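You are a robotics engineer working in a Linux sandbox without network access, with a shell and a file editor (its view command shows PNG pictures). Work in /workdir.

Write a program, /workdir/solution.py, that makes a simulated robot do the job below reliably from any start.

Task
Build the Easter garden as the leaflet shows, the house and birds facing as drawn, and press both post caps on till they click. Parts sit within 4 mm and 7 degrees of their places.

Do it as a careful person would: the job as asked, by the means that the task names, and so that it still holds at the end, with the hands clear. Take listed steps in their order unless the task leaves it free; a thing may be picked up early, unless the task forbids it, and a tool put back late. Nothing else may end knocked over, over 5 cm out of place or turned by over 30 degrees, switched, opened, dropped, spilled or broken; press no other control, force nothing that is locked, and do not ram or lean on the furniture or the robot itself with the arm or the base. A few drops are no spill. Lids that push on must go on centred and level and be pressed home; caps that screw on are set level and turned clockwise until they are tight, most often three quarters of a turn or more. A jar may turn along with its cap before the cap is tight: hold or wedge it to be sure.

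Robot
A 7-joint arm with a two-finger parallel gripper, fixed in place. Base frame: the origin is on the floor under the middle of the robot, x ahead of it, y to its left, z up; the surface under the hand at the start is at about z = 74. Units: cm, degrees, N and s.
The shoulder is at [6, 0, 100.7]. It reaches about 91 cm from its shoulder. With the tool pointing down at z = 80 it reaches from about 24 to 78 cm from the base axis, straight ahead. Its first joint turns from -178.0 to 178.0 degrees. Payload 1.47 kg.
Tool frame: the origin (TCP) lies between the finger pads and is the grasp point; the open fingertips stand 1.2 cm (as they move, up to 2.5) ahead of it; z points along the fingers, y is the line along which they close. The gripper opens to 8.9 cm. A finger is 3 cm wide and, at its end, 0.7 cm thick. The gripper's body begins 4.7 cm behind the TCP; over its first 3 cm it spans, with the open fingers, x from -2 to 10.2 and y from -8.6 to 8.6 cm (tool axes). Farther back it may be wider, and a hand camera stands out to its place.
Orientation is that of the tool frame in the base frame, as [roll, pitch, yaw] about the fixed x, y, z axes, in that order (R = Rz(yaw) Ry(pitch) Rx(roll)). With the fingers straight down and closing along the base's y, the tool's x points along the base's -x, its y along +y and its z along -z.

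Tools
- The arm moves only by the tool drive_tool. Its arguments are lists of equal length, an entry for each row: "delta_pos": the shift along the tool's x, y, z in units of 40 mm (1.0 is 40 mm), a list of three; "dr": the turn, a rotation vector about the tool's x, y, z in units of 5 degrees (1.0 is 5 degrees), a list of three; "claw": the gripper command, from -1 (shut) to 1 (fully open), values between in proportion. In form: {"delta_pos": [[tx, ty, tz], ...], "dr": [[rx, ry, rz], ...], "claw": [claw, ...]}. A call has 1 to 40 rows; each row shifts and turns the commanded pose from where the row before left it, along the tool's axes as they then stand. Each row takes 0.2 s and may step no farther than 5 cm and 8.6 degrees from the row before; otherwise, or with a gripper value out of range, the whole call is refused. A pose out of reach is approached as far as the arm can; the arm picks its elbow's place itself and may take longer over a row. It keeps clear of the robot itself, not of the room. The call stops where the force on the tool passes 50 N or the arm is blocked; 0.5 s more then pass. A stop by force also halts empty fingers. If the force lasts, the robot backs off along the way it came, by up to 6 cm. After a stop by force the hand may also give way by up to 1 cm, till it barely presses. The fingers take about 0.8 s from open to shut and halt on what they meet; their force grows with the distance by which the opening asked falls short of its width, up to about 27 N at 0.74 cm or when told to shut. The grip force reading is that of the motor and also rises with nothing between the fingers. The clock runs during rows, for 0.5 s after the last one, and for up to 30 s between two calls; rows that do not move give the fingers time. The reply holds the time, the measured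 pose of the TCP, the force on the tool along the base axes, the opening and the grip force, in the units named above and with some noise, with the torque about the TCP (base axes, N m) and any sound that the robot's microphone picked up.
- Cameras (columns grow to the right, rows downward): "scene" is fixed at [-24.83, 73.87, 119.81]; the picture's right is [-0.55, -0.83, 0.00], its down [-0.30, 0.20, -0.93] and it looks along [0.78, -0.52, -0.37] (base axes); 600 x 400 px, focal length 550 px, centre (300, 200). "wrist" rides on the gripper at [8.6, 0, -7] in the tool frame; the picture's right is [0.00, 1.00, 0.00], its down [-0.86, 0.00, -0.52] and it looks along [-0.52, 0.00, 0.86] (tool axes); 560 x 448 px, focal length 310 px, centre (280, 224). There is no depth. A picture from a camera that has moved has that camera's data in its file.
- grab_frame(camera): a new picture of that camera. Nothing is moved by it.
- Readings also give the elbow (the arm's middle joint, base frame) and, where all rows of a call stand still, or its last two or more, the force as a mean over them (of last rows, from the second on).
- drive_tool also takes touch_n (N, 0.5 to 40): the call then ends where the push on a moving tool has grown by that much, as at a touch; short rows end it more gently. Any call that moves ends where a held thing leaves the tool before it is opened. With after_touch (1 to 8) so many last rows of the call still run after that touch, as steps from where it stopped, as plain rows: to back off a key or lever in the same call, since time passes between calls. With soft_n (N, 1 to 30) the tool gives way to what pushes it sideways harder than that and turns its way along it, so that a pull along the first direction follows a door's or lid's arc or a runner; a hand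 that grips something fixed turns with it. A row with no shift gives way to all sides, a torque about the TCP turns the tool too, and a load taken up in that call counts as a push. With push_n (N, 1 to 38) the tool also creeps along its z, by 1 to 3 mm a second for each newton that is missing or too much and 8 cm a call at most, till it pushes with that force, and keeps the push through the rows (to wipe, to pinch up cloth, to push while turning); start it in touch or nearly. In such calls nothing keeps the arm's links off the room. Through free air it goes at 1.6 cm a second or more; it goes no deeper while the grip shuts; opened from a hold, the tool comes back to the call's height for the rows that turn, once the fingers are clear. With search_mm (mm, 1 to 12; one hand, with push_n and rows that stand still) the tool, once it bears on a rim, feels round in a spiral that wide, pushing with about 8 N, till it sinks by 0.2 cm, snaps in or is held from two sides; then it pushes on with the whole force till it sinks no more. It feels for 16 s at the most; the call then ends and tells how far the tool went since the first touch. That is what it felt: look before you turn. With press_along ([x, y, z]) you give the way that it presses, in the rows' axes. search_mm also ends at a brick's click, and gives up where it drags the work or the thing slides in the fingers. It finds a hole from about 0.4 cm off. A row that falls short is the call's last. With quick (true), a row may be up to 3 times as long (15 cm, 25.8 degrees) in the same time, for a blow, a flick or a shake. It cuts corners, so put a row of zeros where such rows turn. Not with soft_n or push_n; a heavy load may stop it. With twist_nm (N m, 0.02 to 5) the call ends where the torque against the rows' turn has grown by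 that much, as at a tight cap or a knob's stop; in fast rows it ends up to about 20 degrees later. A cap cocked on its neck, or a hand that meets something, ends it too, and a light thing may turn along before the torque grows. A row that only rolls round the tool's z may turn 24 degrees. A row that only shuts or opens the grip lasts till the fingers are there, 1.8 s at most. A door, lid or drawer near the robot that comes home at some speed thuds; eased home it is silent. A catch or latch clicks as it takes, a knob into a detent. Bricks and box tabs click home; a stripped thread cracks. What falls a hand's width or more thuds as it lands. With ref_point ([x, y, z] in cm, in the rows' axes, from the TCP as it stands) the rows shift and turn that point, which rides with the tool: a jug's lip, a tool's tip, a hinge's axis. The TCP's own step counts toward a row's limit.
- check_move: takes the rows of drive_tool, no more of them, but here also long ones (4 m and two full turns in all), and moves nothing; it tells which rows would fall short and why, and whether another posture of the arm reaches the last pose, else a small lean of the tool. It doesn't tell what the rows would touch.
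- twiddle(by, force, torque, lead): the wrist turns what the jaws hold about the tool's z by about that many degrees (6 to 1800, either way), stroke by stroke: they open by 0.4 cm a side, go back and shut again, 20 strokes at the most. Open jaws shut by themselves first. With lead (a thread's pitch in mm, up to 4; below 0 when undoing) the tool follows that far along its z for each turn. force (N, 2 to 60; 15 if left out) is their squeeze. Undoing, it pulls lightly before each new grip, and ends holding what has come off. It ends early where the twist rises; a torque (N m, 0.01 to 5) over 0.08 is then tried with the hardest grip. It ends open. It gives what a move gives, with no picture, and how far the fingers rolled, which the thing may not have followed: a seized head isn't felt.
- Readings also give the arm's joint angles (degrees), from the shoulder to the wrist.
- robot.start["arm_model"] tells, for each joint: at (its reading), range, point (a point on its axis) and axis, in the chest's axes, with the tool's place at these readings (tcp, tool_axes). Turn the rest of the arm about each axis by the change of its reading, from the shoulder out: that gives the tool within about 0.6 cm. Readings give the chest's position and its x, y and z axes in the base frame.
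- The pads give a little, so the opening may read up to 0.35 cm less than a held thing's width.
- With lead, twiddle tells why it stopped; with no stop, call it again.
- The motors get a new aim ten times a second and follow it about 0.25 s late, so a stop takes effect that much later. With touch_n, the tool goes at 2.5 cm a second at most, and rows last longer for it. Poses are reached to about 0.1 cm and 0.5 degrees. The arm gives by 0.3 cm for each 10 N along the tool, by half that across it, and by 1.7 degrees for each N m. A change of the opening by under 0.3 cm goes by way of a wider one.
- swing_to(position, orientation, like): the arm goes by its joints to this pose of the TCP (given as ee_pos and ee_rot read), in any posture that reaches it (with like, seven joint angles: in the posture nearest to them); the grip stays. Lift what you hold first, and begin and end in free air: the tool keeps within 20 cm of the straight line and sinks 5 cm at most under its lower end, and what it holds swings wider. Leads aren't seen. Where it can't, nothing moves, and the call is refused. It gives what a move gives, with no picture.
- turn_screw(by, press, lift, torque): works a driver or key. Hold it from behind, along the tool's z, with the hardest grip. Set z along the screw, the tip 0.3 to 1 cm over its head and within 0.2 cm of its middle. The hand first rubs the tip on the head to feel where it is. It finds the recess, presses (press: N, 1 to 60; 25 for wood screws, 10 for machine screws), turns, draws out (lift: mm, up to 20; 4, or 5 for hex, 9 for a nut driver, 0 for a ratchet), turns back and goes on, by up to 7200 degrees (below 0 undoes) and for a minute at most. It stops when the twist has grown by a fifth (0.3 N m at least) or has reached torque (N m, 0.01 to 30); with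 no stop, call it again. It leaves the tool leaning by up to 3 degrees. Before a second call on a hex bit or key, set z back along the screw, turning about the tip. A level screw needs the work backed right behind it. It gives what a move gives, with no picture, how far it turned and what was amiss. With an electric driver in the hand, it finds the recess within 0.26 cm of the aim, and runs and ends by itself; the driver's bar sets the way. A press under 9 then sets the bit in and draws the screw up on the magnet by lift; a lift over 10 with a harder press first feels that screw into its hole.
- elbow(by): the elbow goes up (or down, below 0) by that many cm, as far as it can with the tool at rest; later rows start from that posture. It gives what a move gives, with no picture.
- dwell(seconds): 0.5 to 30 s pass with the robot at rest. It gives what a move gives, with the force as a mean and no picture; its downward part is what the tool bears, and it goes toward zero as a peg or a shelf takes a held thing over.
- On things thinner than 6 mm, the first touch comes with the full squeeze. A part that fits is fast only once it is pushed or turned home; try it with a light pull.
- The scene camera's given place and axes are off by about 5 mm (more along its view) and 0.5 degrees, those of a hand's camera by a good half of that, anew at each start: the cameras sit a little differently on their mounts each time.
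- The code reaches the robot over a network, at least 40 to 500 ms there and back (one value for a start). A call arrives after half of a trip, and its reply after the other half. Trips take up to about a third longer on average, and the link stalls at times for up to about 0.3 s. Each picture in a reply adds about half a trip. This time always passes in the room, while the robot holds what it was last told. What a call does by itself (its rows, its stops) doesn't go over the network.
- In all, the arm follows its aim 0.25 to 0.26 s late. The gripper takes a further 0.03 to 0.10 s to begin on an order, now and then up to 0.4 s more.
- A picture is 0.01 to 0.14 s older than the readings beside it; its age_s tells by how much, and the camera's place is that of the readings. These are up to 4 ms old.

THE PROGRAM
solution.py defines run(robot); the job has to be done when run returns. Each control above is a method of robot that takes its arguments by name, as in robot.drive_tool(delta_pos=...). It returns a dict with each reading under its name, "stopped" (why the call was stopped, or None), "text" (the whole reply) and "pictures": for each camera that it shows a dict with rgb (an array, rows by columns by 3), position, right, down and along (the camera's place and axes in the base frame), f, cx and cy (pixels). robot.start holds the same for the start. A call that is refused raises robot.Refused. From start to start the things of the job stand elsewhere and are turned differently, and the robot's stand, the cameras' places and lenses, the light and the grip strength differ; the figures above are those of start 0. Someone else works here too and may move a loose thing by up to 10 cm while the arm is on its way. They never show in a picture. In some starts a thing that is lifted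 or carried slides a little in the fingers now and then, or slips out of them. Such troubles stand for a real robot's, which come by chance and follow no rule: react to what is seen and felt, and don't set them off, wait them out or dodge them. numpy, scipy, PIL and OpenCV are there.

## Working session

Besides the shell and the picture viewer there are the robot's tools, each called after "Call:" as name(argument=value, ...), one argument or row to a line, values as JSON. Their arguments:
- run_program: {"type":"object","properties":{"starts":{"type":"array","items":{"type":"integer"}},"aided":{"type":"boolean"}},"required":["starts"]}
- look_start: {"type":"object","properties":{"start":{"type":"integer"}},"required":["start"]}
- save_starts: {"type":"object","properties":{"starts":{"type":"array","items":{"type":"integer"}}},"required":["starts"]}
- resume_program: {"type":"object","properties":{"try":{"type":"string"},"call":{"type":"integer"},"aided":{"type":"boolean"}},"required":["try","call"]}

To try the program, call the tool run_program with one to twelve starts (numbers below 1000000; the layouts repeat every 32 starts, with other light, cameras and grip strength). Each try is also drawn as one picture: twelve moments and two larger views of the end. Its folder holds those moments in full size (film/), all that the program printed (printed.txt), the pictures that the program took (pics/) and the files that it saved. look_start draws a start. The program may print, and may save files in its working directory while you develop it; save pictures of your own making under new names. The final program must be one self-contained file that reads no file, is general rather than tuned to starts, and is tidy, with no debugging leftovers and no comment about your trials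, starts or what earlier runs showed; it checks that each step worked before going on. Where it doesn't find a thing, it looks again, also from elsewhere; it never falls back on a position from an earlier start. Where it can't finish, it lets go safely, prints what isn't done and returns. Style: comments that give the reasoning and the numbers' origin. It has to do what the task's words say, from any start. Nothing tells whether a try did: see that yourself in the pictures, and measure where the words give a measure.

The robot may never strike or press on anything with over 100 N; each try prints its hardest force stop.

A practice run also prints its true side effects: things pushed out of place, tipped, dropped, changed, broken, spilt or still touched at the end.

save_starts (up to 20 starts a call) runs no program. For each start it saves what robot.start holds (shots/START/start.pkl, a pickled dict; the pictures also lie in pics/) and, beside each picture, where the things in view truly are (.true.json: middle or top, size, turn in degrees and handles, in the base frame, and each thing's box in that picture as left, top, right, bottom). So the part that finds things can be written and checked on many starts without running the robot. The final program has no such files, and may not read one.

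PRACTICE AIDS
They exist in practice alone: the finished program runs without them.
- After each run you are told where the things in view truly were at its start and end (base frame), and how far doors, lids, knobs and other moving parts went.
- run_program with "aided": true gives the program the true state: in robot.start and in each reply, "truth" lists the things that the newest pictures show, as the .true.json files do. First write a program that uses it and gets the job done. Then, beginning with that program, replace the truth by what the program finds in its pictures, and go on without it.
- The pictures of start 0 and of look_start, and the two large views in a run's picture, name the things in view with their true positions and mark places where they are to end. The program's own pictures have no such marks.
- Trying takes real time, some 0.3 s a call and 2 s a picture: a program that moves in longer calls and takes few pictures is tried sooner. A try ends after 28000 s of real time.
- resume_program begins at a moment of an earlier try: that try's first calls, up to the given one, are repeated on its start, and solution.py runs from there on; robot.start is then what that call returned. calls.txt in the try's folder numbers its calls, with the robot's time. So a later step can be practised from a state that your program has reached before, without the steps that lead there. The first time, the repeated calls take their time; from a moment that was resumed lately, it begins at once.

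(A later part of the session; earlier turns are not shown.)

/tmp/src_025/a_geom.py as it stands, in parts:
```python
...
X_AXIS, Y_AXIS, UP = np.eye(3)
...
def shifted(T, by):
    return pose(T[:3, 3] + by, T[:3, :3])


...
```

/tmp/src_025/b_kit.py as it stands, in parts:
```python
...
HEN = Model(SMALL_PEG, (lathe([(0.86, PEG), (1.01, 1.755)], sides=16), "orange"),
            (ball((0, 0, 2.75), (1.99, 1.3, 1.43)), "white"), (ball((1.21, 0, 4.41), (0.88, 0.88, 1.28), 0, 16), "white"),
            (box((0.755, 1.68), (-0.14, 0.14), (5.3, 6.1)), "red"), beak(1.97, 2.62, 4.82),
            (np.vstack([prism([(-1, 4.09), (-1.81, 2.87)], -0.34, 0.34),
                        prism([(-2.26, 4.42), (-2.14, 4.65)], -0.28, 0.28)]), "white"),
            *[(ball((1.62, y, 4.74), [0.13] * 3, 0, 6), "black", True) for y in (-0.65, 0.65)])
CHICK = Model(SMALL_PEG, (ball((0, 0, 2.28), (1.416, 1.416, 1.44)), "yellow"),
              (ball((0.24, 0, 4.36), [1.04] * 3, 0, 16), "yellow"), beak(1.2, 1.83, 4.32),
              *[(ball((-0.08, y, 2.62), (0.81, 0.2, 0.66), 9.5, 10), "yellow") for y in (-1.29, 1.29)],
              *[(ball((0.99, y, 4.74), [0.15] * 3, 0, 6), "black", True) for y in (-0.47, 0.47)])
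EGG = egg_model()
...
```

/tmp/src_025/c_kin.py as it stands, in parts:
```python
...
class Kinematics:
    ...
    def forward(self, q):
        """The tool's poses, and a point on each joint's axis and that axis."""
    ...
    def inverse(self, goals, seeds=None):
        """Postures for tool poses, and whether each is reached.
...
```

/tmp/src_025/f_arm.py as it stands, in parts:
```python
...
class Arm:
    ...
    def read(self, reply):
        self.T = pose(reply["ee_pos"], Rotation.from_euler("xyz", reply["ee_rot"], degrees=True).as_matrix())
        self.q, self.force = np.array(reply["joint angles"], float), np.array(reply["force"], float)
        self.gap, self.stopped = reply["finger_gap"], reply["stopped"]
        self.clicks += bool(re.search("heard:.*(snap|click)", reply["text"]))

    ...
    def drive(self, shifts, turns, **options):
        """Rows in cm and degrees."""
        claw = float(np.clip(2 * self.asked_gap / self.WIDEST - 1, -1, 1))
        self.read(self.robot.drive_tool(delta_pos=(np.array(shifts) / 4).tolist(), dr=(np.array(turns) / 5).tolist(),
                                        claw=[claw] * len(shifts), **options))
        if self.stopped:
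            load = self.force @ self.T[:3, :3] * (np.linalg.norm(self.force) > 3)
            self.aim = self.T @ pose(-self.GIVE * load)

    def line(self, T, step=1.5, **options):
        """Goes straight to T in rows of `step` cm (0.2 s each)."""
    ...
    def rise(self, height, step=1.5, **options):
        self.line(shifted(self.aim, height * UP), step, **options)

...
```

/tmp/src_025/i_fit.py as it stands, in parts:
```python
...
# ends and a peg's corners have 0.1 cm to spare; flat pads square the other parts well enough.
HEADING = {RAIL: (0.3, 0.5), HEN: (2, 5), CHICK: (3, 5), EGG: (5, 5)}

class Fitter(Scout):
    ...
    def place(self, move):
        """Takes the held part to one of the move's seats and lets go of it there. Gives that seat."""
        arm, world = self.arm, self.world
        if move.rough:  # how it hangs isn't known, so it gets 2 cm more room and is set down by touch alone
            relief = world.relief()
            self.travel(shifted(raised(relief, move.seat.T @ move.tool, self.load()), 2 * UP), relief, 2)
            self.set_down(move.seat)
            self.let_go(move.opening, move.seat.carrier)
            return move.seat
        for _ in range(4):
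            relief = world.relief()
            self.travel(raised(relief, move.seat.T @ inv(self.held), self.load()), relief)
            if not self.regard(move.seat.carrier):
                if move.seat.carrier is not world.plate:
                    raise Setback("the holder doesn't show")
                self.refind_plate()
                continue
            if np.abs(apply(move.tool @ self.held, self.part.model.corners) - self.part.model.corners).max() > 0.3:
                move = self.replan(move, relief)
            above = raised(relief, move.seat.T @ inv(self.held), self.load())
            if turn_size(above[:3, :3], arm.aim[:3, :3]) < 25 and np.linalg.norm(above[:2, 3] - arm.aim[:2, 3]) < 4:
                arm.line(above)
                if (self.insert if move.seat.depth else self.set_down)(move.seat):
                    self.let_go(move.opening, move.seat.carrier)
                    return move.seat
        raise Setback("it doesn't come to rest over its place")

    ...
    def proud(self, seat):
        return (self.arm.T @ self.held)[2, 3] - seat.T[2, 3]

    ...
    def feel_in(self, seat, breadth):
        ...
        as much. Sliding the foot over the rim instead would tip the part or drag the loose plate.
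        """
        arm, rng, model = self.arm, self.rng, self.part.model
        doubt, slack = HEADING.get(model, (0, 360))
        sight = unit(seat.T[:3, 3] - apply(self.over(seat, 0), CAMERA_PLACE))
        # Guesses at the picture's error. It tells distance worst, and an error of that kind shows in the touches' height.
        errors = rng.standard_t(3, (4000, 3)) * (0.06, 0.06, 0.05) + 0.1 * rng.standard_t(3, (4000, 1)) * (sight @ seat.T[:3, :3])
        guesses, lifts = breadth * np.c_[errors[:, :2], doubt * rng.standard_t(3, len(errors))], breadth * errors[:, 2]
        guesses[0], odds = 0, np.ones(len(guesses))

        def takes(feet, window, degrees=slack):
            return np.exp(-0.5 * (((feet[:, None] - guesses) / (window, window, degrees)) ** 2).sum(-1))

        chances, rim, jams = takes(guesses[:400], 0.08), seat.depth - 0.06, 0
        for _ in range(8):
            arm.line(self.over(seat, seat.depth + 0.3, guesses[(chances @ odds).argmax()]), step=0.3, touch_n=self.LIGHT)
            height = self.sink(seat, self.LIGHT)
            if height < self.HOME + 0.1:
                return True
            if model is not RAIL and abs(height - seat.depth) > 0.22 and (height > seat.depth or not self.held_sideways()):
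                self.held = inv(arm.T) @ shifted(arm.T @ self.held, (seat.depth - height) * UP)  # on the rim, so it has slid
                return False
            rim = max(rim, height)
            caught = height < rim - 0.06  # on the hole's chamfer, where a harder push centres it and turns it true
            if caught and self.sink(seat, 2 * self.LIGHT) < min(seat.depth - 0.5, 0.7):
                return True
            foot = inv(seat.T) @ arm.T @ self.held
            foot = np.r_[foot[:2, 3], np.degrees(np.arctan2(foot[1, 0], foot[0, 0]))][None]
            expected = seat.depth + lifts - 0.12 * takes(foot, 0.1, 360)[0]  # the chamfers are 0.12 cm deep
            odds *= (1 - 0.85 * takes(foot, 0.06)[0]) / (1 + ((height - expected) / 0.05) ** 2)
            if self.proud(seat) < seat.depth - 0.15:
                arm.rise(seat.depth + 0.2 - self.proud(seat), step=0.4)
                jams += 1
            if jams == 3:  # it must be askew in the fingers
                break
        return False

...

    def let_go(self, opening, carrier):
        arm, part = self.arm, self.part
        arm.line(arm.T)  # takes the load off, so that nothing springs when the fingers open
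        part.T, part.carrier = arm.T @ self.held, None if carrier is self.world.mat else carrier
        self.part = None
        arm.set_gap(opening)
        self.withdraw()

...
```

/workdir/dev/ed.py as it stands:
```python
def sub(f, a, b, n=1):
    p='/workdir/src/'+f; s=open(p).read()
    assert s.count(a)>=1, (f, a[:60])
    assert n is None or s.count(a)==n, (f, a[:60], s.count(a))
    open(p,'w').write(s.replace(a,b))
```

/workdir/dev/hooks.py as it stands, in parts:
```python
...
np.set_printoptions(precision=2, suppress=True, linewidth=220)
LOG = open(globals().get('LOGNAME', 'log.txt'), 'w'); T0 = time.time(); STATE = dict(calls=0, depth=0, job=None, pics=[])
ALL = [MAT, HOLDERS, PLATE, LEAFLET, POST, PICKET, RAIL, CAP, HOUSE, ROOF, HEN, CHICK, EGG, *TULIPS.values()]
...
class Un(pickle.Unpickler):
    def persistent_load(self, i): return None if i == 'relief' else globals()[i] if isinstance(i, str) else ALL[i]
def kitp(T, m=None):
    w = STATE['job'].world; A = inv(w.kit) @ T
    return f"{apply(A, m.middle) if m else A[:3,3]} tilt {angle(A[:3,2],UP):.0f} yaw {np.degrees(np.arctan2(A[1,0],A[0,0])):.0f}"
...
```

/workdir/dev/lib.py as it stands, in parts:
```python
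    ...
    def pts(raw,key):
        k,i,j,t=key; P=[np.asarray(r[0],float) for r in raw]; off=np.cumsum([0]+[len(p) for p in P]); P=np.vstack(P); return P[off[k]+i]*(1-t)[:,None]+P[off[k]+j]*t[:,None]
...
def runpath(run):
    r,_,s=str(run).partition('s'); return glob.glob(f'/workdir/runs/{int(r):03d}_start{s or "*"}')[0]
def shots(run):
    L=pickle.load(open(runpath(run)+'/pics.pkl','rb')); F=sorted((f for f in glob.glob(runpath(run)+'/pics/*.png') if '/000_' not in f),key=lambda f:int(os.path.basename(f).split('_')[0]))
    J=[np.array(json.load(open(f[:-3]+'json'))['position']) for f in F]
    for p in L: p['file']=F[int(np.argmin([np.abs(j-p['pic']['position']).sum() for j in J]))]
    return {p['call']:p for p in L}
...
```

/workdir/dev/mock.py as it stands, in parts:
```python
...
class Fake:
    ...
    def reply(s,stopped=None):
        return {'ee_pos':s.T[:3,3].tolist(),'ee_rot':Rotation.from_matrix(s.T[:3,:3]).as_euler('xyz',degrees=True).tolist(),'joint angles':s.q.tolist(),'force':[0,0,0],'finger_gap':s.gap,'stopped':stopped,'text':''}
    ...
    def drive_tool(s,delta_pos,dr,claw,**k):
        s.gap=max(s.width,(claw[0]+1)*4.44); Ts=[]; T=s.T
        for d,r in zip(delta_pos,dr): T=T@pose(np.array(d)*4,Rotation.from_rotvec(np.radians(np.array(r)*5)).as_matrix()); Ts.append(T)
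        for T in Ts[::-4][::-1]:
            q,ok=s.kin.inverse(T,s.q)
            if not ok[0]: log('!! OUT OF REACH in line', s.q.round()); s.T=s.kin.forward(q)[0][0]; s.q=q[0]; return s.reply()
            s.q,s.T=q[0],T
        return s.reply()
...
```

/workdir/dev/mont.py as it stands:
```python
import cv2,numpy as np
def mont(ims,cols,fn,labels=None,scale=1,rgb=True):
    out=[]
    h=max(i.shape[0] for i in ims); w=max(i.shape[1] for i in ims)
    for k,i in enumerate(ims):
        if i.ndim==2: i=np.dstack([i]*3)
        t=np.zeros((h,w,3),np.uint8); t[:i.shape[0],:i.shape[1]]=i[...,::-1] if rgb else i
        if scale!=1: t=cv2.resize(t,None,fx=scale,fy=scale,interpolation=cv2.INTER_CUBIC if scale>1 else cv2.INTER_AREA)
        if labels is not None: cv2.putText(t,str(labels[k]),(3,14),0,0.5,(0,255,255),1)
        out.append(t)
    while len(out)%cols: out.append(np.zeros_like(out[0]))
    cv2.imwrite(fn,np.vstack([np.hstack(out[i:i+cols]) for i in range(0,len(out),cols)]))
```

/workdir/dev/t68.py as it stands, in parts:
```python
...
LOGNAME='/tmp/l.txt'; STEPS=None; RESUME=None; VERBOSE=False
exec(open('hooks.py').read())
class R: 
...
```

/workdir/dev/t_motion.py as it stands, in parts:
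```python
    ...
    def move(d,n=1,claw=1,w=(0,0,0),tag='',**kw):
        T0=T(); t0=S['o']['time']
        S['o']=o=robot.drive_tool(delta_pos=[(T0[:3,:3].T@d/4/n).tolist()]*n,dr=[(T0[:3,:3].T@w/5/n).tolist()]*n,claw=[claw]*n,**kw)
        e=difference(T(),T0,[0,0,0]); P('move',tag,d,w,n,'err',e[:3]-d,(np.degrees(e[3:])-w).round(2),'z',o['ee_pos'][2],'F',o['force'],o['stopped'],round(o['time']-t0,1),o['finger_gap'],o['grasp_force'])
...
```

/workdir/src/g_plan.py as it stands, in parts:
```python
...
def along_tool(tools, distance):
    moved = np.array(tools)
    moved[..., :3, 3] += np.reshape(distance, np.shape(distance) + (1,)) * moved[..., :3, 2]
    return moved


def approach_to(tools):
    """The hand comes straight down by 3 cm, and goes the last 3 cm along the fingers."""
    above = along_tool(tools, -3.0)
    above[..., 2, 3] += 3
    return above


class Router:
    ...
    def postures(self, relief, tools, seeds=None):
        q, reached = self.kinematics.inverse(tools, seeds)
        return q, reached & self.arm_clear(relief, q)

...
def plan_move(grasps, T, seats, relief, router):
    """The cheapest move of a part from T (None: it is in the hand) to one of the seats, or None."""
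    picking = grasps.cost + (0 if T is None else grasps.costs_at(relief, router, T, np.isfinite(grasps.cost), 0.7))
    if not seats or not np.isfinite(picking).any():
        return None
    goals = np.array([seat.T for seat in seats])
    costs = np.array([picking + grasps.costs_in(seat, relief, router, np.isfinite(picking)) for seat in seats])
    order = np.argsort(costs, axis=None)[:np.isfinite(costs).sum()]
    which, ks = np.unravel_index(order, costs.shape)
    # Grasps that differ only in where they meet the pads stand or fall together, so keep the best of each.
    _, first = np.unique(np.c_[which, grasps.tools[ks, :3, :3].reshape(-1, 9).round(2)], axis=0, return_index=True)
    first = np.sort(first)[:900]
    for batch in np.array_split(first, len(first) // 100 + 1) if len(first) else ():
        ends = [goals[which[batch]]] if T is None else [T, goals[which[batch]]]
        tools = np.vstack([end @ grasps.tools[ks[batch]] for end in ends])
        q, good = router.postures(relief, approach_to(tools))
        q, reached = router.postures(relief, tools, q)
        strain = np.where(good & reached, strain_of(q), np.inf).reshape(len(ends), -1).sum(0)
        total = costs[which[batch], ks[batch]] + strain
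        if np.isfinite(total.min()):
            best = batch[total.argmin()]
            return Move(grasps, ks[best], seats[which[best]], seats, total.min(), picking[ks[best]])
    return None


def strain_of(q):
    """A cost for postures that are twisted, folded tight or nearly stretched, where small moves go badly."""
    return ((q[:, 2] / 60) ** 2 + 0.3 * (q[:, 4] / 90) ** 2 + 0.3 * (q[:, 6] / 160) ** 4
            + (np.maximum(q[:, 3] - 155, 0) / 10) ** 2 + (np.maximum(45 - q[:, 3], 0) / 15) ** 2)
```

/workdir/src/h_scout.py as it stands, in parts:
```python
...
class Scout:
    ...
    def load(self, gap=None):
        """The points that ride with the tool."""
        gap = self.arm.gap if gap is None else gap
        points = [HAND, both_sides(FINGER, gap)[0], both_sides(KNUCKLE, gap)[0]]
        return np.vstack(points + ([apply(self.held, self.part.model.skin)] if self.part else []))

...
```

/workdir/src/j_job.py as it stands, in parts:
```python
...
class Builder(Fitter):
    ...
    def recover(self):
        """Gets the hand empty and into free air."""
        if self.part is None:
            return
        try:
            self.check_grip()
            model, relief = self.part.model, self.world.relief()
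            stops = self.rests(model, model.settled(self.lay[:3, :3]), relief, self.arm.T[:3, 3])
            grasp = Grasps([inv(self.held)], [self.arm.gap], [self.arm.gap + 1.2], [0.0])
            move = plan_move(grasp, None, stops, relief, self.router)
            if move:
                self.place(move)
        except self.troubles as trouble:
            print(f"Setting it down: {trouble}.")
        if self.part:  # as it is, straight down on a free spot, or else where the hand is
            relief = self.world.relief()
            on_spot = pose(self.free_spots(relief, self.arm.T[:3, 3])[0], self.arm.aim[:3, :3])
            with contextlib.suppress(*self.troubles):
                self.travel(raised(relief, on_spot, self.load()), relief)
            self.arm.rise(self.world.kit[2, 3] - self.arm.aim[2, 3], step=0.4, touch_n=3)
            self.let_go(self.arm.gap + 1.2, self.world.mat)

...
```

```bash
cd /workdir/dev; cat > t71.py <<'E'
from lib import *
import pickle
exec(open('hooks.py').read().split('def kitp')[0].replace("LOG = open(globals().get('LOGNAME', 'log.txt'), 'w');",""))
for run,calls in (('26s18',[996,1010]),('25s19',[714]),('25s21',[827]),('25s17',[271]),('21s11',[371])):
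    st=sorted(glob.glob(runpath(run)+'/state*.pkl'))[-1]; S=Un(open(st,'rb')).load(); kin=S['kin']; P=shots(run)
    for c in calls:
        T=P[c]['T']
        for name,G in (('approach',T),('down',shifted(T,-3*UP)),('grasp',along_tool(shifted(T,-3*UP),3.0)),('up',shifted(T,3*UP))):
            q,ok=kin.inverse(G); pts=kin.forward(q)[1][0]
            print(run,c,name,q[0].round(0),ok,'wrist dist',np.linalg.norm(pts[5]-kin.shoulder).round(1),'flange',np.linalg.norm(along_tool(G,-24.7)[:3,3]-kin.shoulder).round(1))
print(kin.low,kin.high)
E
OMP_NUM_THREADS=1 python3 -W ignore t71.py; cd ..; sed -n 268,280p runs/025_start17/calls.txt;  grep -E "^\[ 27[0-9]" runs/025_start17/log.txt | cut -c1-200; grep -E "^\[ 3[78][0-9]" runs/021_start11/log.txt | cut -c1-200
```

```text
268 487.7 s grab_frame
269 496.5 s drive_tool
270 499.8 s swing_to
271 500.2 s grab_frame
272 502.3 s drive_tool
273 504.3 s drive_tool
274 505.6 s drive_tool
275 507.0 s drive_tool
276 508.5 s drive_tool
277 509.8 s drive_tool
278 511.4 s drive_tool
279 513.2 s swing_to
280 513.5 s grab_frame
[ 271   476]     last_look -> [-0.  0. -0.]
[ 277   479]     SETBACK in pick the fingers didn't get it
[ 277   479]   SETBACK in work_on the fingers didn't get it
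[ 277   479] work_on ==== 9 cap move 1
[ 371   663]     last_look -> [ 0.   -0.    0.01]
[ 377   668]     SETBACK in pick the fingers didn't get it
[ 377   668]   SETBACK in work_on the fingers didn't get it
[ 377   668] work_on ==== 12 roof move 1
[ 387   680]   identify -> roof [44.79 -3.41  0.86] tilt 0 yaw 116 sup 0.81 paint 2.6 area 85.8 merit 431.6Traceback (most recent call last):
  File "/workdir/dev/t71.py", line 3, in <module>
    exec(open('hooks.py').read().split('def kitp')[0].replace("LOG = open(globals().get('LOGNAME', 'log.txt'), 'w');",""))
    ~~~~^^^^^^^^^^^^^^^^^^^^^^^^^^^^^^^^^^^^^^^^^^^^^^^^^^^^^^^^^^^^^^^^^^^^^^^^^^^^^^^^^^^^^^^^^^^^^^^^^^^^^^^^^^^^^^^^^^
  File "<string>", line 6
    T0 = time.time(); STATE = dict(calls=0, depth=0, job=None, pics=[])
IndentationError: unexpected indent
```

```bash
cd /workdir/dev; sed -i "s/'w');\",\"\")/'w'); \",\"\")/" t71.py; OMP_NUM_THREADS=1 python3 -W ignore t71.py; cd ..; grep -E "^\[ (27[0-9]|28[0-9]|29[0-9])" runs/025_start17/log.txt | cut -c1-200
```

```text
26s18 996 approach [  7.  64.  -1.  36.  -4.  99. -14.] [ True] wrist dist 64.5 flange 71.3
26s18 996 down [  7.  64.  -1.  41.  -4.  94. -14.] [ True] wrist dist 64.1 flange 71.0
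26s18 996 grasp [  7.  60.  -1.  52.  -4.  87. -14.] [ True] wrist dist 62.8 flange 69.9
26s18 996 up [  8.  68.  -2.  23.  -3. 108. -15.] [ True] wrist dist 64.9 flange 71.7
26s18 1010 approach [ 11.  56.  -2.  50.  -9.  90. -31.] [ True] wrist dist 63.0 flange 70.0
26s18 1010 down [ 11.  58.  -2.  53.  -9.  86. -30.] [ True] wrist dist 62.7 flange 69.7
26s18 1010 grasp [ 10.  56.  -2.  60.  -9.  81. -30.] [ True] wrist dist 61.6 flange 68.8
26s18 1010 up [ 11.  56.  -2.  46.  -9.  95. -32.] [ True] wrist dist 63.6 flange 70.4
25s19 714 approach [ 25.  51.  -3.  62. -16.  77. -58.] [ True] wrist dist 61.2 flange 68.5
25s19 714 down [ 25.  52.  -3.  64. -16.  74. -57.] [ True] wrist dist 60.9 flange 68.2
25s19 714 grasp [ 24.  53.  -4.  67. -16.  70. -56.] [ True] wrist dist 60.2 flange 67.6
25s19 714 up [ 25.  49.  -3.  59. -16.  81. -59.] [ True] wrist dist 61.7 flange 68.9
25s21 827 approach [ 4. 35.  2. 87. 15. 71. 45.] [ True] wrist dist 55.2 flange 62.2
25s21 827 down [ 4. 38.  3. 88. 15. 67. 44.] [ True] wrist dist 54.8 flange 61.9
25s21 827 grasp [ 4. 39.  3. 91. 16. 63. 44.] [ True] wrist dist 53.9 flange 61.1
25s21 827 up [ 4. 33.  2. 85. 15. 75. 46.] [ True] wrist dist 55.7 flange 62.6
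25s17 271 approach [ 71.   9.  -0. 130.  -0.  41.   1.] [ True] wrist dist 39.0 flange 46.5
25s17 271 down [ 71.  13.  -0. 131.  -0.  36.   1.] [ True] wrist dist 38.5 flange 46.1
25s17 271 grasp [ 71.  17.  -0. 131.  -0.  32.   1.] [ True] wrist dist 38.3 flange 45.9
25s17 271 up [ 71.   6.  -0. 128.  -0.  46.   1.] [ True] wrist dist 39.7 flange 47.1
21s11 371 approach [ -3.  36.   0.  88.   1.  60. -83.] [ True] wrist dist 54.7 flange 62.1
21s11 371 down [ -3.  39.   0.  89.   1.  57. -83.] [ True] wrist dist 54.4 flange 61.9
21s11 371 grasp [ -3.  41.   0.  91.   1.  53. -83.] [ True] wrist dist 54.0 flange 61.5
21s11 371 up [ -3.  34.   0.  87.   1.  64. -83.] [ True] wrist dist 55.2 flange 62.5
[-165. -106. -165.    7. -165.  -85. -165.] [165. 108. 165. 171. 165. 168. 165.]
[ 271   476]     last_look -> [-0.  0. -0.]
[ 277   479]     SETBACK in pick the fingers didn't get it
[ 277   479]   SETBACK in work_on the fingers didn't get it
[ 277   479] work_on ==== 9 cap move 1
[ 284   487]   identify -> cap [-15.     3.95   1.  ] tilt 0 yaw -53 sup 0.96 paint 2.6 area 13.9 merit 76.1
[ 290   496]   identify -> cap [-14.99   3.94   1.02] tilt 0 yaw 157 sup 0.94 paint 2.4 area 11.8 merit 62.1
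[ 290   506]   plan -> to plate [-12.01  20.61   6.42] tilt 0 yaw -135 cost 2.0 risk 1.2 w 2.02 open 2.8 lean 0/0 cam [ 0.1  1.  -0. ] [-0.9  0.5  0. ] tcp [ 0.   -0.    2.86]
[ 293   510]     last_look -> [-0.01  0.02  0.  ]
[ 297   514]   pick -> gap 2.01 of 2.02 off [-0.  0. -0.]
```

```bash
cd /workdir/dev; cat > t71.py <<'E'
from lib import *
import pickle
exec(open('hooks.py').read().split('def kitp')[0].replace("LOG = open(globals().get('LOGNAME', 'log.txt'), 'w'); ",""))
def show(kin,name,G,seed=None):
    q,ok=kin.inverse(G,seed); pts=kin.forward(q)[1][0]
    print(name,q[0].round(0),ok,'wrist dist',np.linalg.norm(pts[5]-kin.shoulder).round(1),np.linalg.norm(pts[4]-kin.shoulder).round(1),'flange',np.linalg.norm(along_tool(G,-24.7)[:3,3]-kin.shoulder).round(1))
run='25s20'; st=sorted(glob.glob(runpath(run)+'/state*.pkl'))[-1]; S=Un(open(st,'rb')).load(); kin=S['kin']; P=shots(run); T=P[max(P)]['T']; print(max(P))
for h in (0,4,5.3,6.7,8): show(kin,f'up {h}',shifted(T,h*UP))
for run,c in (('25s19',708),('25s21',819)):
    S=Un(open(runpath(run)+f'/state{c:04d}.pkl','rb')).load(); kin=S['kin']; print(S['q']); show(kin,run+' aim',S['aim'],S['q']); show(kin,run+' at',kin.forward(S['q'])[0][0],S['q'])
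    print((kin.forward(S['q'])[0][0]-S['aim'])[:3,3])
E
OMP_NUM_THREADS=1 python3 -W ignore t71.py
```

```text
871
up 0 [-45.  56.   4.  46.  19. 108. -22.] [ True] wrist dist 63.6 63.6 flange 69.5
up 4 [-45.  58.   4.  37.  20. 115. -19.] [ True] wrist dist 64.4 64.4 flange 70.2
up 5.3 [-45.  60.   4.  30.  20. 119. -17.] [ True] wrist dist 64.8 64.8 flange 70.4
up 6.7 [-47.  63.  14.  24.  13. 122. -14.] [False] wrist dist 64.9 64.9 flange 70.7
up 8 [-47.  65.  16.  19.  12. 125. -12.] [False] wrist dist 64.8 64.8 flange 71.0
[  4.3  73.8   9.7  24.4  13.7 101.7  52.3]
25s19 aim [  4.  81.  17.   9.   7. 109.  55.] [False] wrist dist 64.4 64.4 flange 73.0
25s19 at [  4.  74.  10.  24.  14. 102.  52.] [ True] wrist dist 64.9 64.9 flange 71.8
[-1.08  0.62 -1.74]
[ 27.7  76.3 -11.1  22.4 -14.8 116.2 -39.6]
25s21 aim [ 32.  69. -20.  36.  -7. 110. -40.] [False] wrist dist 64.4 64.4 flange 71.8
25s21 at [ 28.  76. -11.  22. -15. 116. -40.] [ True] wrist dist 64.9 64.9 flange 71.0
[-0.54 -0.61 -0.68]
```

```bash
cd /workdir/dev; cp -r ../src /tmp/src_026; cat > /tmp/e1.py <<'E'
from ed import sub
sub('f_arm.py','''        self.read(self.robot.drive_tool(delta_pos=(np.array(shifts) / 4).tolist(), dr=(np.array(turns) / 5).tolist(),
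                                        claw=[claw] * len(shifts), **options))
        if self.stopped:
''','''        reply = self.robot.drive_tool(delta_pos=(np.array(shifts) / 4).tolist(), dr=(np.array(turns) / 5).tolist(),
                                      claw=[claw] * len(shifts), **options)
        self.read(reply)
        if self.stopped or "out of reach" in reply["text"]:  # the next rows then start from where the tool is
''')
sub('g_plan.py','''        q, good = router.postures(relief, approach_to(tools))
        q, reached = router.postures(relief, tools, q)
        strain = np.where(good & reached, strain_of(q), np.inf).reshape(len(ends), -1).sum(0)
''','''        above, good = router.postures(relief, approach_to(tools))
        q, reached = router.postures(relief, tools, above)
        strain = np.where(good & reached, np.maximum(strain_of(above), strain_of(q)), np.inf).reshape(len(ends), -1).sum(0)
''')
sub('g_plan.py','(np.maximum(45 - q[:, 3], 0) / 15) ** 2','(np.maximum(52 - q[:, 3], 0) / 12) ** 2')
sub('i_fit.py','''                    self.let_go(move.opening, move.seat.carrier)
                    return move.seat
        raise''','''                    self.let_go(move.opening, move.seat)
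                    return move.seat
        raise''')
sub('i_fit.py','''            self.let_go(move.opening, move.seat.carrier)
''','''            self.let_go(move.opening)
''')
sub('i_fit.py','''    def let_go(self, opening, carrier):
        arm, part = self.arm, self.part
        arm.line(arm.T)  # takes the load off, so that nothing springs when the fingers open
        part.T, part.carrier = arm.T @ self.held, None if carrier is self.world.mat else carrier
''','''    def let_go(self, opening, seat=None):
        """A hole takes the part over as the fingers open; on the mat it stays about as it was held."""
        arm, part = self.arm, self.part
        arm.line(arm.T)  # takes the load off, so that nothing springs when the fingers open
        part.T, part.carrier = (seat.T, seat.carrier) if seat and seat.depth else (arm.T @ self.held, None)
''')
sub('j_job.py','self.let_go(self.arm.gap + 1.2, self.world.mat)','self.let_go(self.arm.gap + 1.2)')
sub('i_fit.py','EGG: (5, 5)}','EGG: (8, 5)}')
sub('i_fit.py','''        chances, rim, jams = takes(guesses[:400], 0.08), seat.depth - 0.06, 0
''','''        chances, rim, jams = takes(guesses[:400], 0.08), seat.depth - 0.06, 0
        # So far in, it can be let go; over the holders the fingers may touch down first, and it drops the rest.
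        enough = seat.depth - 0.35 if seat.carrier is self.world.holders else min(seat.depth - 0.5, 0.7)
''')
sub('i_fit.py','< min(seat.depth - 0.5, 0.7):\n                return True','< enough:\n                return True')
sub('i_fit.py','''            if self.proud(seat) < seat.depth - 0.15:
                arm.rise(seat.depth + 0.2 - self.proud(seat), step=0.4)
                jams += 1
            if jams == 3:  # it must be askew in the fingers
''','''            if caught and model in HEADING:  # centred and still not going in, so its corners may be turned
                odds *= 1 - 0.7 * takes(foot, 0.3)[0]
            if self.proud(seat) < seat.depth - 0.15:
                arm.rise(seat.depth + 0.2 - self.proud(seat), step=0.4)
                jams += 1
            if jams >= 3 * breadth:  # it must be askew in the fingers
''')
E
PYTHONPATH=. python3 /tmp/e1.py; grep -n "let_go" ../src/*.py hooks.py mock.py x_*.py
cat > t72.py <<'E'
import numpy as np
rng=np.random.default_rng(0)
def sim(doubt,slack,breadth,k):
    errors=rng.standard_t(3,(4000,3))*(.06,.06,.05)
    g=breadth*np.c_[errors[:,:2],doubt*rng.standard_t(3,4000)]; g[0]=0; odds=np.ones(4000)
    takes=lambda f,w,d=slack:np.exp(-.5*(((f[:,None]-g)/(w,w,d))**2).sum(-1))
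    ch=takes(g[:400],.08); out=[]
    for _ in range(6):
        a=g[(ch@odds).argmax()]; out.append(a.round(2)); foot=np.r_[.03,0,a[2]][None]
        exp=1.1+breadth*errors[:,2]-.12*takes(foot,.1,360)[0]
        odds*=(1-.85*takes(foot,.06)[0])/(1+((.93-exp)/.05)**2)
        odds*=1-k*takes(foot,.3)[0]
    return ' '.join(f'({a[0]},{a[1]},{a[2]:.0f})' for a in out)
for doubt in (2,3,8):
  for b in (1,1.5,2.5):
    for k in (0,.7,.9): print(doubt,b,k,sim(doubt,5,b,k))
E
python3 t72.py
```

```text
../src/i_fit.py:85:            self.let_go(move.opening)
../src/i_fit.py:101:                    self.let_go(move.opening, move.seat)
../src/i_fit.py:216:    def let_go(self, opening, seat=None):
../src/j_job.py:252:            self.let_go(self.arm.gap + 1.2)
mock.py:44:    lg=Fitter.let_go
mock.py:45:    def let_go(s,o,c):
mock.py:49:    Fitter.let_go=let_go
2 1 0 (0.0,0.0,0) (-0.0,0.0,-0) (-0.0,0.0,-0) (-0.0,0.0,-0) (-0.02,0.0,-1) (-0.05,-0.0,0)
2 1 0.7 (0.0,0.0,0) (0.0,0.0,0) (0.0,0.0,0) (-0.03,0.0,-1) (0.0,-0.0,6) (-0.04,0.02,-5)
2 1 0.9 (0.0,0.0,0) (0.0,0.0,0) (-0.01,0.01,-3) (0.04,-0.04,10) (0.0,0.04,-8) (0.01,0.08,-21)
2 1.5 0 (0.0,0.0,0) (0.0,0.0,0) (-0.02,0.02,-0) (-0.06,0.02,1) (-0.08,-0.01,1) (-0.08,-0.01,1)
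2 1.5 0.7 (0.0,0.0,0) (0.0,0.0,0) (-0.01,-0.0,1) (0.02,-0.02,-8) (-0.01,-0.01,10) (-0.09,-0.0,1)
2 1.5 0.9 (0.0,0.0,0) (-0.01,0.01,-1) (0.02,0.01,6) (-0.03,0.02,-8) (0.07,-0.02,11) (-0.06,-0.04,-5)
2 2.5 0 (0.0,0.0,0) (0.0,0.0,0) (-0.03,0.03,-1) (-0.06,0.03,0) (-0.1,0.05,-1) (-0.1,0.05,-1)
2 2.5 0.7 (0.0,0.0,0) (-0.0,-0.01,2) (0.08,-0.0,-6) (-0.0,0.01,8) (-0.2,0.01,-1) (0.04,-0.03,12)
2 2.5 0.9 (0.0,0.0,0) (-0.03,0.0,4) (0.03,-0.03,-8) (-0.03,0.04,8) (-0.15,0.06,-5) (-0.14,-0.07,12)
3 1 0 (0.0,0.0,0) (0.0,0.0,0) (0.0,0.0,0) (-0.01,0.02,-0) (-0.01,0.02,-0) (-0.01,0.02,-0)
3 1 0.7 (0.0,0.0,0) (0.0,0.0,0) (-0.01,-0.01,3) (0.01,0.0,-6) (-0.02,-0.01,8) (0.02,-0.03,-12)
3 1 0.9 (0.0,0.0,0) (0.0,0.0,0) (0.0,0.01,-7) (-0.0,0.02,9) (-0.01,0.03,-14) (-0.01,0.02,6)
3 1.5 0 (0.0,0.0,0) (0.0,0.0,0) (-0.02,-0.02,-0) (-0.03,-0.01,-1) (-0.04,0.02,1) (-0.06,0.03,0)
3 1.5 0.7 (0.0,0.0,0) (0.0,0.0,0) (-0.01,-0.02,-8) (-0.0,-0.03,8) (-0.03,-0.01,12) (-0.03,0.01,-3)
3 1.5 0.9 (0.0,0.0,0) (0.01,0.0,-4) (0.01,-0.02,7) (-0.03,0.0,-8) (-0.02,0.06,14) (-0.04,-0.01,2)
3 2.5 0 (0.0,0.0,0) (-0.02,-0.01,-1) (-0.09,-0.01,0) (-0.09,-0.01,0) (-0.11,-0.05,1) (-0.11,-0.05,1)
3 2.5 0.7 (0.0,0.0,0) (-0.01,-0.07,-7) (-0.01,-0.06,9) (-0.01,-0.03,-11) (-0.1,0.02,6) (0.01,0.05,22)
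3 2.5 0.9 (0.0,0.0,0) (-0.0,-0.0,7) (0.06,0.02,-13) (-0.04,-0.02,-3) (-0.04,0.0,19) (-0.15,-0.08,8)
8 1 0 (0.0,0.0,0) (0.0,0.0,0) (-0.01,-0.01,4) (0.01,0.01,-7) (0.02,0.0,10) (0.01,0.01,-7)
8 1 0.7 (0.0,0.0,0) (0.01,-0.01,-8) (0.0,-0.01,10) (-0.01,0.02,2) (0.02,0.0,-16) (0.03,0.01,25)
8 1 0.9 (0.0,0.0,0) (-0.0,0.01,9) (0.01,-0.02,-9) (0.02,-0.02,21) (0.03,0.01,-17) (-0.0,0.02,2)
8 1.5 0 (0.0,0.0,0) (0.0,0.02,-5) (-0.02,-0.01,7) (0.01,0.02,-11) (-0.01,-0.02,13) (0.0,0.0,0)
8 1.5 0.7 (0.0,0.0,0) (-0.02,0.02,12) (0.0,-0.02,-10) (0.03,0.04,-16) (0.0,0.01,5) (0.02,-0.01,20)
8 1.5 0.9 (0.0,0.0,0) (0.01,-0.01,-10) (-0.02,0.02,11) (0.01,0.01,-22) (-0.03,-0.02,19) (0.0,0.0,0)
8 2.5 0 (-0.01,-0.03,-3) (-0.01,0.06,-9) (-0.05,-0.02,-8) (0.01,0.08,15) (-0.02,0.04,26) (-0.09,-0.01,-9)
8 2.5 0.7 (0.0,0.0,0) (0.02,-0.04,15) (-0.01,-0.05,-14) (-0.03,-0.06,24) (-0.0,-0.1,-3) (0.0,-0.04,-37)
8 2.5 0.9 (0.0,0.0,0) (0.05,-0.03,-18) (-0.04,0.0,15) (0.03,0.05,33) (0.07,-0.06,-28) (0.04,0.05,-7)
```

```bash
cd /workdir/dev; cat > /tmp/e2.py <<'E'
from ed import sub
sub('i_fit.py','if caught and model in HEADING:','if caught and model in (HEN, CHICK, EGG):')
sub('i_fit.py','''        guesses[0], odds = 0, np.ones(len(guesses))
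''','''        guesses[0], odds = 0, np.ones(len(guesses))
        guesses[:, 2] = guesses[:, 2].clip(-20, 20)  # farther round, the hand might meet a neighbour
''')
E
PYTHONPATH=. python3 /tmp/e2.py; sed -n 40,52p mock.py; cat x_drop.py; cat ../src/d_vision.py
```

```text
        finally: del s.arm.set_gap
    Fitter.pick=pick
    def ins(s,seat): s.arm.line(s.over(seat,seat.depth+1.2)); s.arm.line(s.over(seat,0)); s.arm.clicks+=s.part.model is CAP; return True
    Fitter.insert=ins; Fitter.set_down=ins
    lg=Fitter.let_go
    def let_go(s,o,c):
        s.robot.r.width=0; p=s.part; lg(s,o,c)
        if c is s.world.mat:
            R=p.model.settled(p.T[:3,:3]); m=apply(p.T,p.model.balance)-R@p.model.balance; p.T=pose((*m[:2],s.world.kit[2,3]-(p.model.points@R[2]).min()),R)
    Fitter.let_go=let_go
    def standing(s,part,seat,views): return 0.0
    Fitter.standing=standing; Fitter.faces_right=lambda s,p,t:True
    def click_on(s,cap,c): s.press(cap,25)


def extra_hooks():
    place0, work0 = Fitter.place, Builder.work_on
    D = {}
    def work_on(job, step):
        if not D:
            rng = np.random.default_rng(int(job.robot.start['pictures']['wrist']['rgb'].sum()) + globals().get('SALT', 0)); D['rng'] = rng
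            D['steps'] = {int(rng.choice(g)) for g in globals().get('GROUPS', [(0, 1), (2, 3, 4), (5, 6, 7), (8, 9, 10), (11, 12), (13, 14, 15), (16, 17, 18, 19)])}
            log('DROPS', D['steps'])
        D['step'] = step
        work0(job, step)
        if step.moves >= 7 and not job.is_done(step): log('GIVING UP', step.index); print('GAVE UP', step.index); job.steps.remove(step)
    def place(job, move):
        k = D['step'].index
        if k in D['steps'] and job.part is D['step'].part:
            D['steps'].discard(k); relief = job.world.relief(); t = D['rng'].choice([0.0, 0.3, 0.6, 0.9])
            a, b = job.arm.aim, move.seat.T @ inv(job.held); T = (b if t > 0.5 else a).copy(); T[:3, 3] = (1 - t) * a[:3, 3] + t * b[:3, 3]
            T[2, 3] = max(raised(relief, a, job.load())[2, 3], raised(relief, b, job.load())[2, 3], raised(relief, T, job.load(8))[2, 3])
            job.travel(T, relief); log('FORCED DROP', t, kitp(job.arm.T @ job.held, job.part.model))
            job.arm.set_gap(job.arm.gap + 0.6); job.arm.set_gap(0)
            raise Setback('forced drop')
        return place0(job, move)
    Builder.work_on, Fitter.place = work_on, place


# ---------------------------------------------------------------------------------------------
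# Pictures, and fitting a model's outline to the edges in them
# ---------------------------------------------------------------------------------------------

def camera_pose(picture):
    axes = np.array([picture["right"], picture["down"], picture["along"]]).T
    return pose(picture["position"], Rotation.from_matrix(axes).as_matrix())


class View:
    """A picture and its camera. `mount` is the camera's error on its mount, shared by all its views."""

    def __init__(self, picture, mount, tool=None, gap=None):
        self.given, self.mount, self.tool, self.gap = camera_pose(picture), mount, tool, gap
        self.f, self.centre = picture["f"], np.array([picture["cx"], picture["cy"]]) - 0.5
        self.rgb = np.ascontiguousarray(picture["rgb"], np.uint8)
        self.size = np.array(self.rgb.shape[1::-1])
        self.heeded = np.ones(self.rgb.shape[:2], np.float32)  # 0 where edges don't count
        self.mask_fingers()

    @property
    def T(self):
        return self.given @ self.mount

    def mask_fingers(self, pads_too=True):
        """Notes where the fingers don't hide the view. What they hold shows in front of their pads."""
        fingers = np.zeros(self.rgb.shape[:2], np.uint8)
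        for corners in finger_blocks(self.gap) if self.tool is not None else ():
            corners = corners[pads_too | (corners[:, 0] > 0)]
            cv2.fillConvexPoly(fingers, cv2.convexHull(self.pixels(apply(self.tool, corners)).round().astype(np.int32)), 1)
        self.clear = cv2.dilate(fingers, np.ones((7, 7), np.uint8)) == 0

    def pixels(self, points):
        seen = apply(inv(self.T), points)
        return seen[..., :2] / np.maximum(seen[..., 2:], 0.5) * self.f + self.centre

    def rays(self, pixels):
        return unit(np.c_[(pixels - self.centre) / self.f, np.ones(len(pixels))]) @ self.T[:3, :3].T

    def on_level(self, pixels, z):
        """Where the pixels' rays meet a level plane."""
        rays, origin = self.rays(pixels), self.T[:3, 3]
        return origin + rays * ((z - origin[2]) / np.minimum(rays[:, 2], -1e-3))[:, None]

    def shows(self, pixels, border=4):
        """Whether the pixels lie in the picture and beside the fingers."""
        at = np.clip(np.round(pixels), 0, self.size - 1).astype(int)
        return ((pixels >= border) & (pixels < self.size - border)).all(-1) & self.clear[at[..., 1], at[..., 0]]


def hidden(things, origin, points, slack=0.05):
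    """Which points one of the things (pairs of a model and a pose) hides from the origin."""
    reach, rays = np.linalg.norm(points - origin, axis=1), unit(points - origin)
    covered = np.zeros(len(points), bool)
    for model, T in things:
        to = apply(T, model.middle) - origin
        near = np.nonzero(to @ to - (rays @ to) ** 2 < model.radius ** 2)[0]
        if len(near):
            covered[near] |= cast(model.bulk, apply(inv(T), origin), rays[near] @ T[:3, :3])[0] < reach[near] - slack
    return covered


def outline(model, T, view, others=(), footed=False):
    """Points of the model where the picture should show an edge, and that edge's normals in the picture.

    They lie 2.5 px apart. Where the foot matters most (`footed`), its edges get four times as many,
    and the top, where a tulip's petals leave the model's outline, gets none.
    """
    origin = apply(inv(T), view.T[:3, 3])
    facing = (model.sides * (origin - model.edges[:, :1])).sum(-1) > 0
    crease = facing.all(1) & model.sharp
    chosen = (facing[:, 0] != facing[:, 1]) | crease
    edges, crease = model.edges[chosen], crease[chosen]
    along = np.diff(view.pixels(apply(T, edges)), axis=1)[:, 0]
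    length = np.linalg.norm(along, axis=1)
    spacing = np.where(footed & (edges[..., 2].max(1) < PEG + 0.03), 0.6, 2.5)
    count = np.where(length < 0.5, 0, np.clip(length / spacing, 1, 60)).astype(int)
    edge = np.repeat(np.arange(len(edges)), count)
    share = (np.arange(len(edge)) - (np.cumsum(count) - count)[edge] + 0.5) / count[edge]
    points = edges[edge, 0] + share[:, None] * (edges[edge, 1] - edges[edge, 0])
    pixels = view.pixels(apply(T, points))
    keep = view.shows(pixels) & ~(footed & (points[:, 2] > 6.3))
    keep[keep] = ~hidden([(model, T), *others], view.T[:3, 3], apply(T, points[keep]))
    points, pixels, edge = points[keep], pixels[keep], edge[keep]
    normals = unit(along[edge])[:, ::-1] * [1, -1]
    left, right = (cast(model.solids, origin, view.rays(pixels + side * normals) @ T[:3, :3])[1] for side in (1.2, -1.2))
    keep = (model.paints[left] != model.paints[right]) | (crease[edge] & (left == right) & (left >= 0))
    return points[keep], normals[keep]


def nearest_edges(view, pixels, normals, reach):
    """How far along its normal from each pixel an edge lies, and how plain it is (0 to 1)."""
    t = np.arange(-reach - 1, reach + 1.01, 0.25)
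    line = pixels[:, None] + t[:, None] * normals[:, None]
    image, across = view.rgb.astype(np.float32), normals[:, None, ::-1] * [1, -1]
    profile = sum(cv2.remap(image, np.float32(line + side * across), None, cv2.INTER_CUBIC) for side in (-1, 0, 1)) / 3
    slope, t = np.linalg.norm(profile[:, 4:] - profile[:, :-4], axis=2), t[3:-3]
    before, middle, after = slope[:, :-2], slope[:, 1:-1], slope[:, 2:]
    merit = ((middle >= before) & (middle > after)) * np.minimum(middle, 40) * np.exp(-0.5 * (t / (0.6 * reach)) ** 2)
    merit *= cv2.remap(view.heeded, np.float32(line[:, 3:-3]), None, cv2.INTER_NEAREST)
    best = np.arange(len(merit)), merit.argmax(1)
    a, b, c = before[best], middle[best], after[best]
    found = merit[best] > 0
    # The grain makes slopes of about 4 levels a pixel; from 19 on an edge counts in full.
    return t[best[1]] + found * 0.125 * (a - c) / np.minimum(a - 2 * b + c, -1e-6), found * np.clip((b - 4) / 15, 0, 1)


def match(model, T, views, reach, others=(), footed=False):
    """For each view: the outline's points and normals, the pixels of the edges found, and their weights."""
    matches = []
    for view in views:
        points, normals = outline(model, T, view, others, footed)
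        if len(points):
            pixels = view.pixels(apply(T, points))
            offset, weight = nearest_edges(view, pixels, normals, reach)
            matches.append((view, points, normals, pixels + offset[:, None] * normals, weight))
    return matches


def misses(T, view, points, normals, pixels):
    return ((view.pixels(apply(T, points)) - pixels) * normals).sum(1)


def near(T0, about, shift, degrees, axes=np.eye(3)):
    """A prior: the pose is T0, give or take so much along and about each of the axes (columns)."""
    spread = np.r_[np.broadcast_to(shift, 3), np.radians(np.broadcast_to(degrees, 3))]
    return lambda T: (difference(T, T0, about).reshape(2, 3) @ axes).ravel() / spread


def fit(model, T, views, prior, reaches=(4, 2.5, 1.5), others=(), footed=False):
    """The pose near T whose outline lies on the pictures' edges, and the share of the outline that does."""
    noise = 1.0  # px; neighbouring samples err together, so each counts less than its own scatter says
    for reach in reaches:
        matches = match(model, T, views, reach, others, footed)
        for _ in range(4):
            about = apply(T, model.middle)
            errors = [prior(T)]
            slopes = [np.array([prior(nudged(T, 1e-4 * step, about)) - errors[0] for step in np.eye(6)]).T / 1e-4]
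            for view, points, normals, pixels, weight in matches:
                miss, world = misses(T, view, points, normals, pixels), apply(T, points)
                seen = apply(inv(view.T), world)
                pull = np.c_[normals, -(normals * seen[:, :2]).sum(1) / seen[:, 2]] * (view.f / seen[:, 2:]) @ view.T[:3, :3].T
                weight = np.sqrt(weight / (1 + (miss / (reach / 4)) ** 2)) / noise
                errors.append(weight * miss)
                slopes.append(weight[:, None] * np.c_[pull, np.cross(world - about, pull)])
            J = np.vstack(slopes)
            T = nudged(T, -np.linalg.solve(J.T @ J + np.eye(6), J.T @ np.concatenate(errors)), about)
    slack = 1.4 if footed else 0.9  # px; a held part is so near that the model's own errors show
    on_edge = [np.minimum(1, 2 * m[4]) * (np.abs(misses(T, *m[:4])) < slack) for m in matches]
    return T, np.concatenate(on_edge).mean() if matches else 0.0


def calibrate(plate, views, others=()):
    """Corrects the views' mount in place, and gives the plate's pose and how well it fits.

    The plate lies level; seen from several sides, its holes tell its place from the camera's error.
    """
    mount, level = views[0].mount, np.eye(6)[[0, 1, 2, 5]]
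    spread = np.r_[0.3, 0.3, 0.5, np.radians([0.3] * 3)]  # the mount's error, as the robot's sheet gives it

    def errors(x):
        mount[:] = nudged(np.eye(4), x[:6], np.zeros(3))
        T = nudged(plate, x[6:] @ level, plate[:3, 3])
        return np.concatenate([misses(T, *m[:4]) * np.sqrt(m[4]) for m in matches] + [x[:6] / spread])

    for reach in (8, 5, 3, 2, 1.5):
        matches = match(PLATE, plate, views, reach, others)
        x = np.r_[difference(mount, np.eye(4), np.zeros(3)), np.zeros(4)]
        x = least_squares(errors, x, loss="cauchy", f_scale=reach / 5, x_scale=np.r_[spread, 0.3, 0.3, 0.3, 0.01], max_nfev=15).x
        errors(x)
        plate = nudged(plate, x[6:] @ level, plate[:3, 3])
    for view in views:
        view.mask_fingers()
    return plate, np.concatenate([np.abs(misses(plate, *m[:4])) < 0.9 for m in matches]).mean()
```

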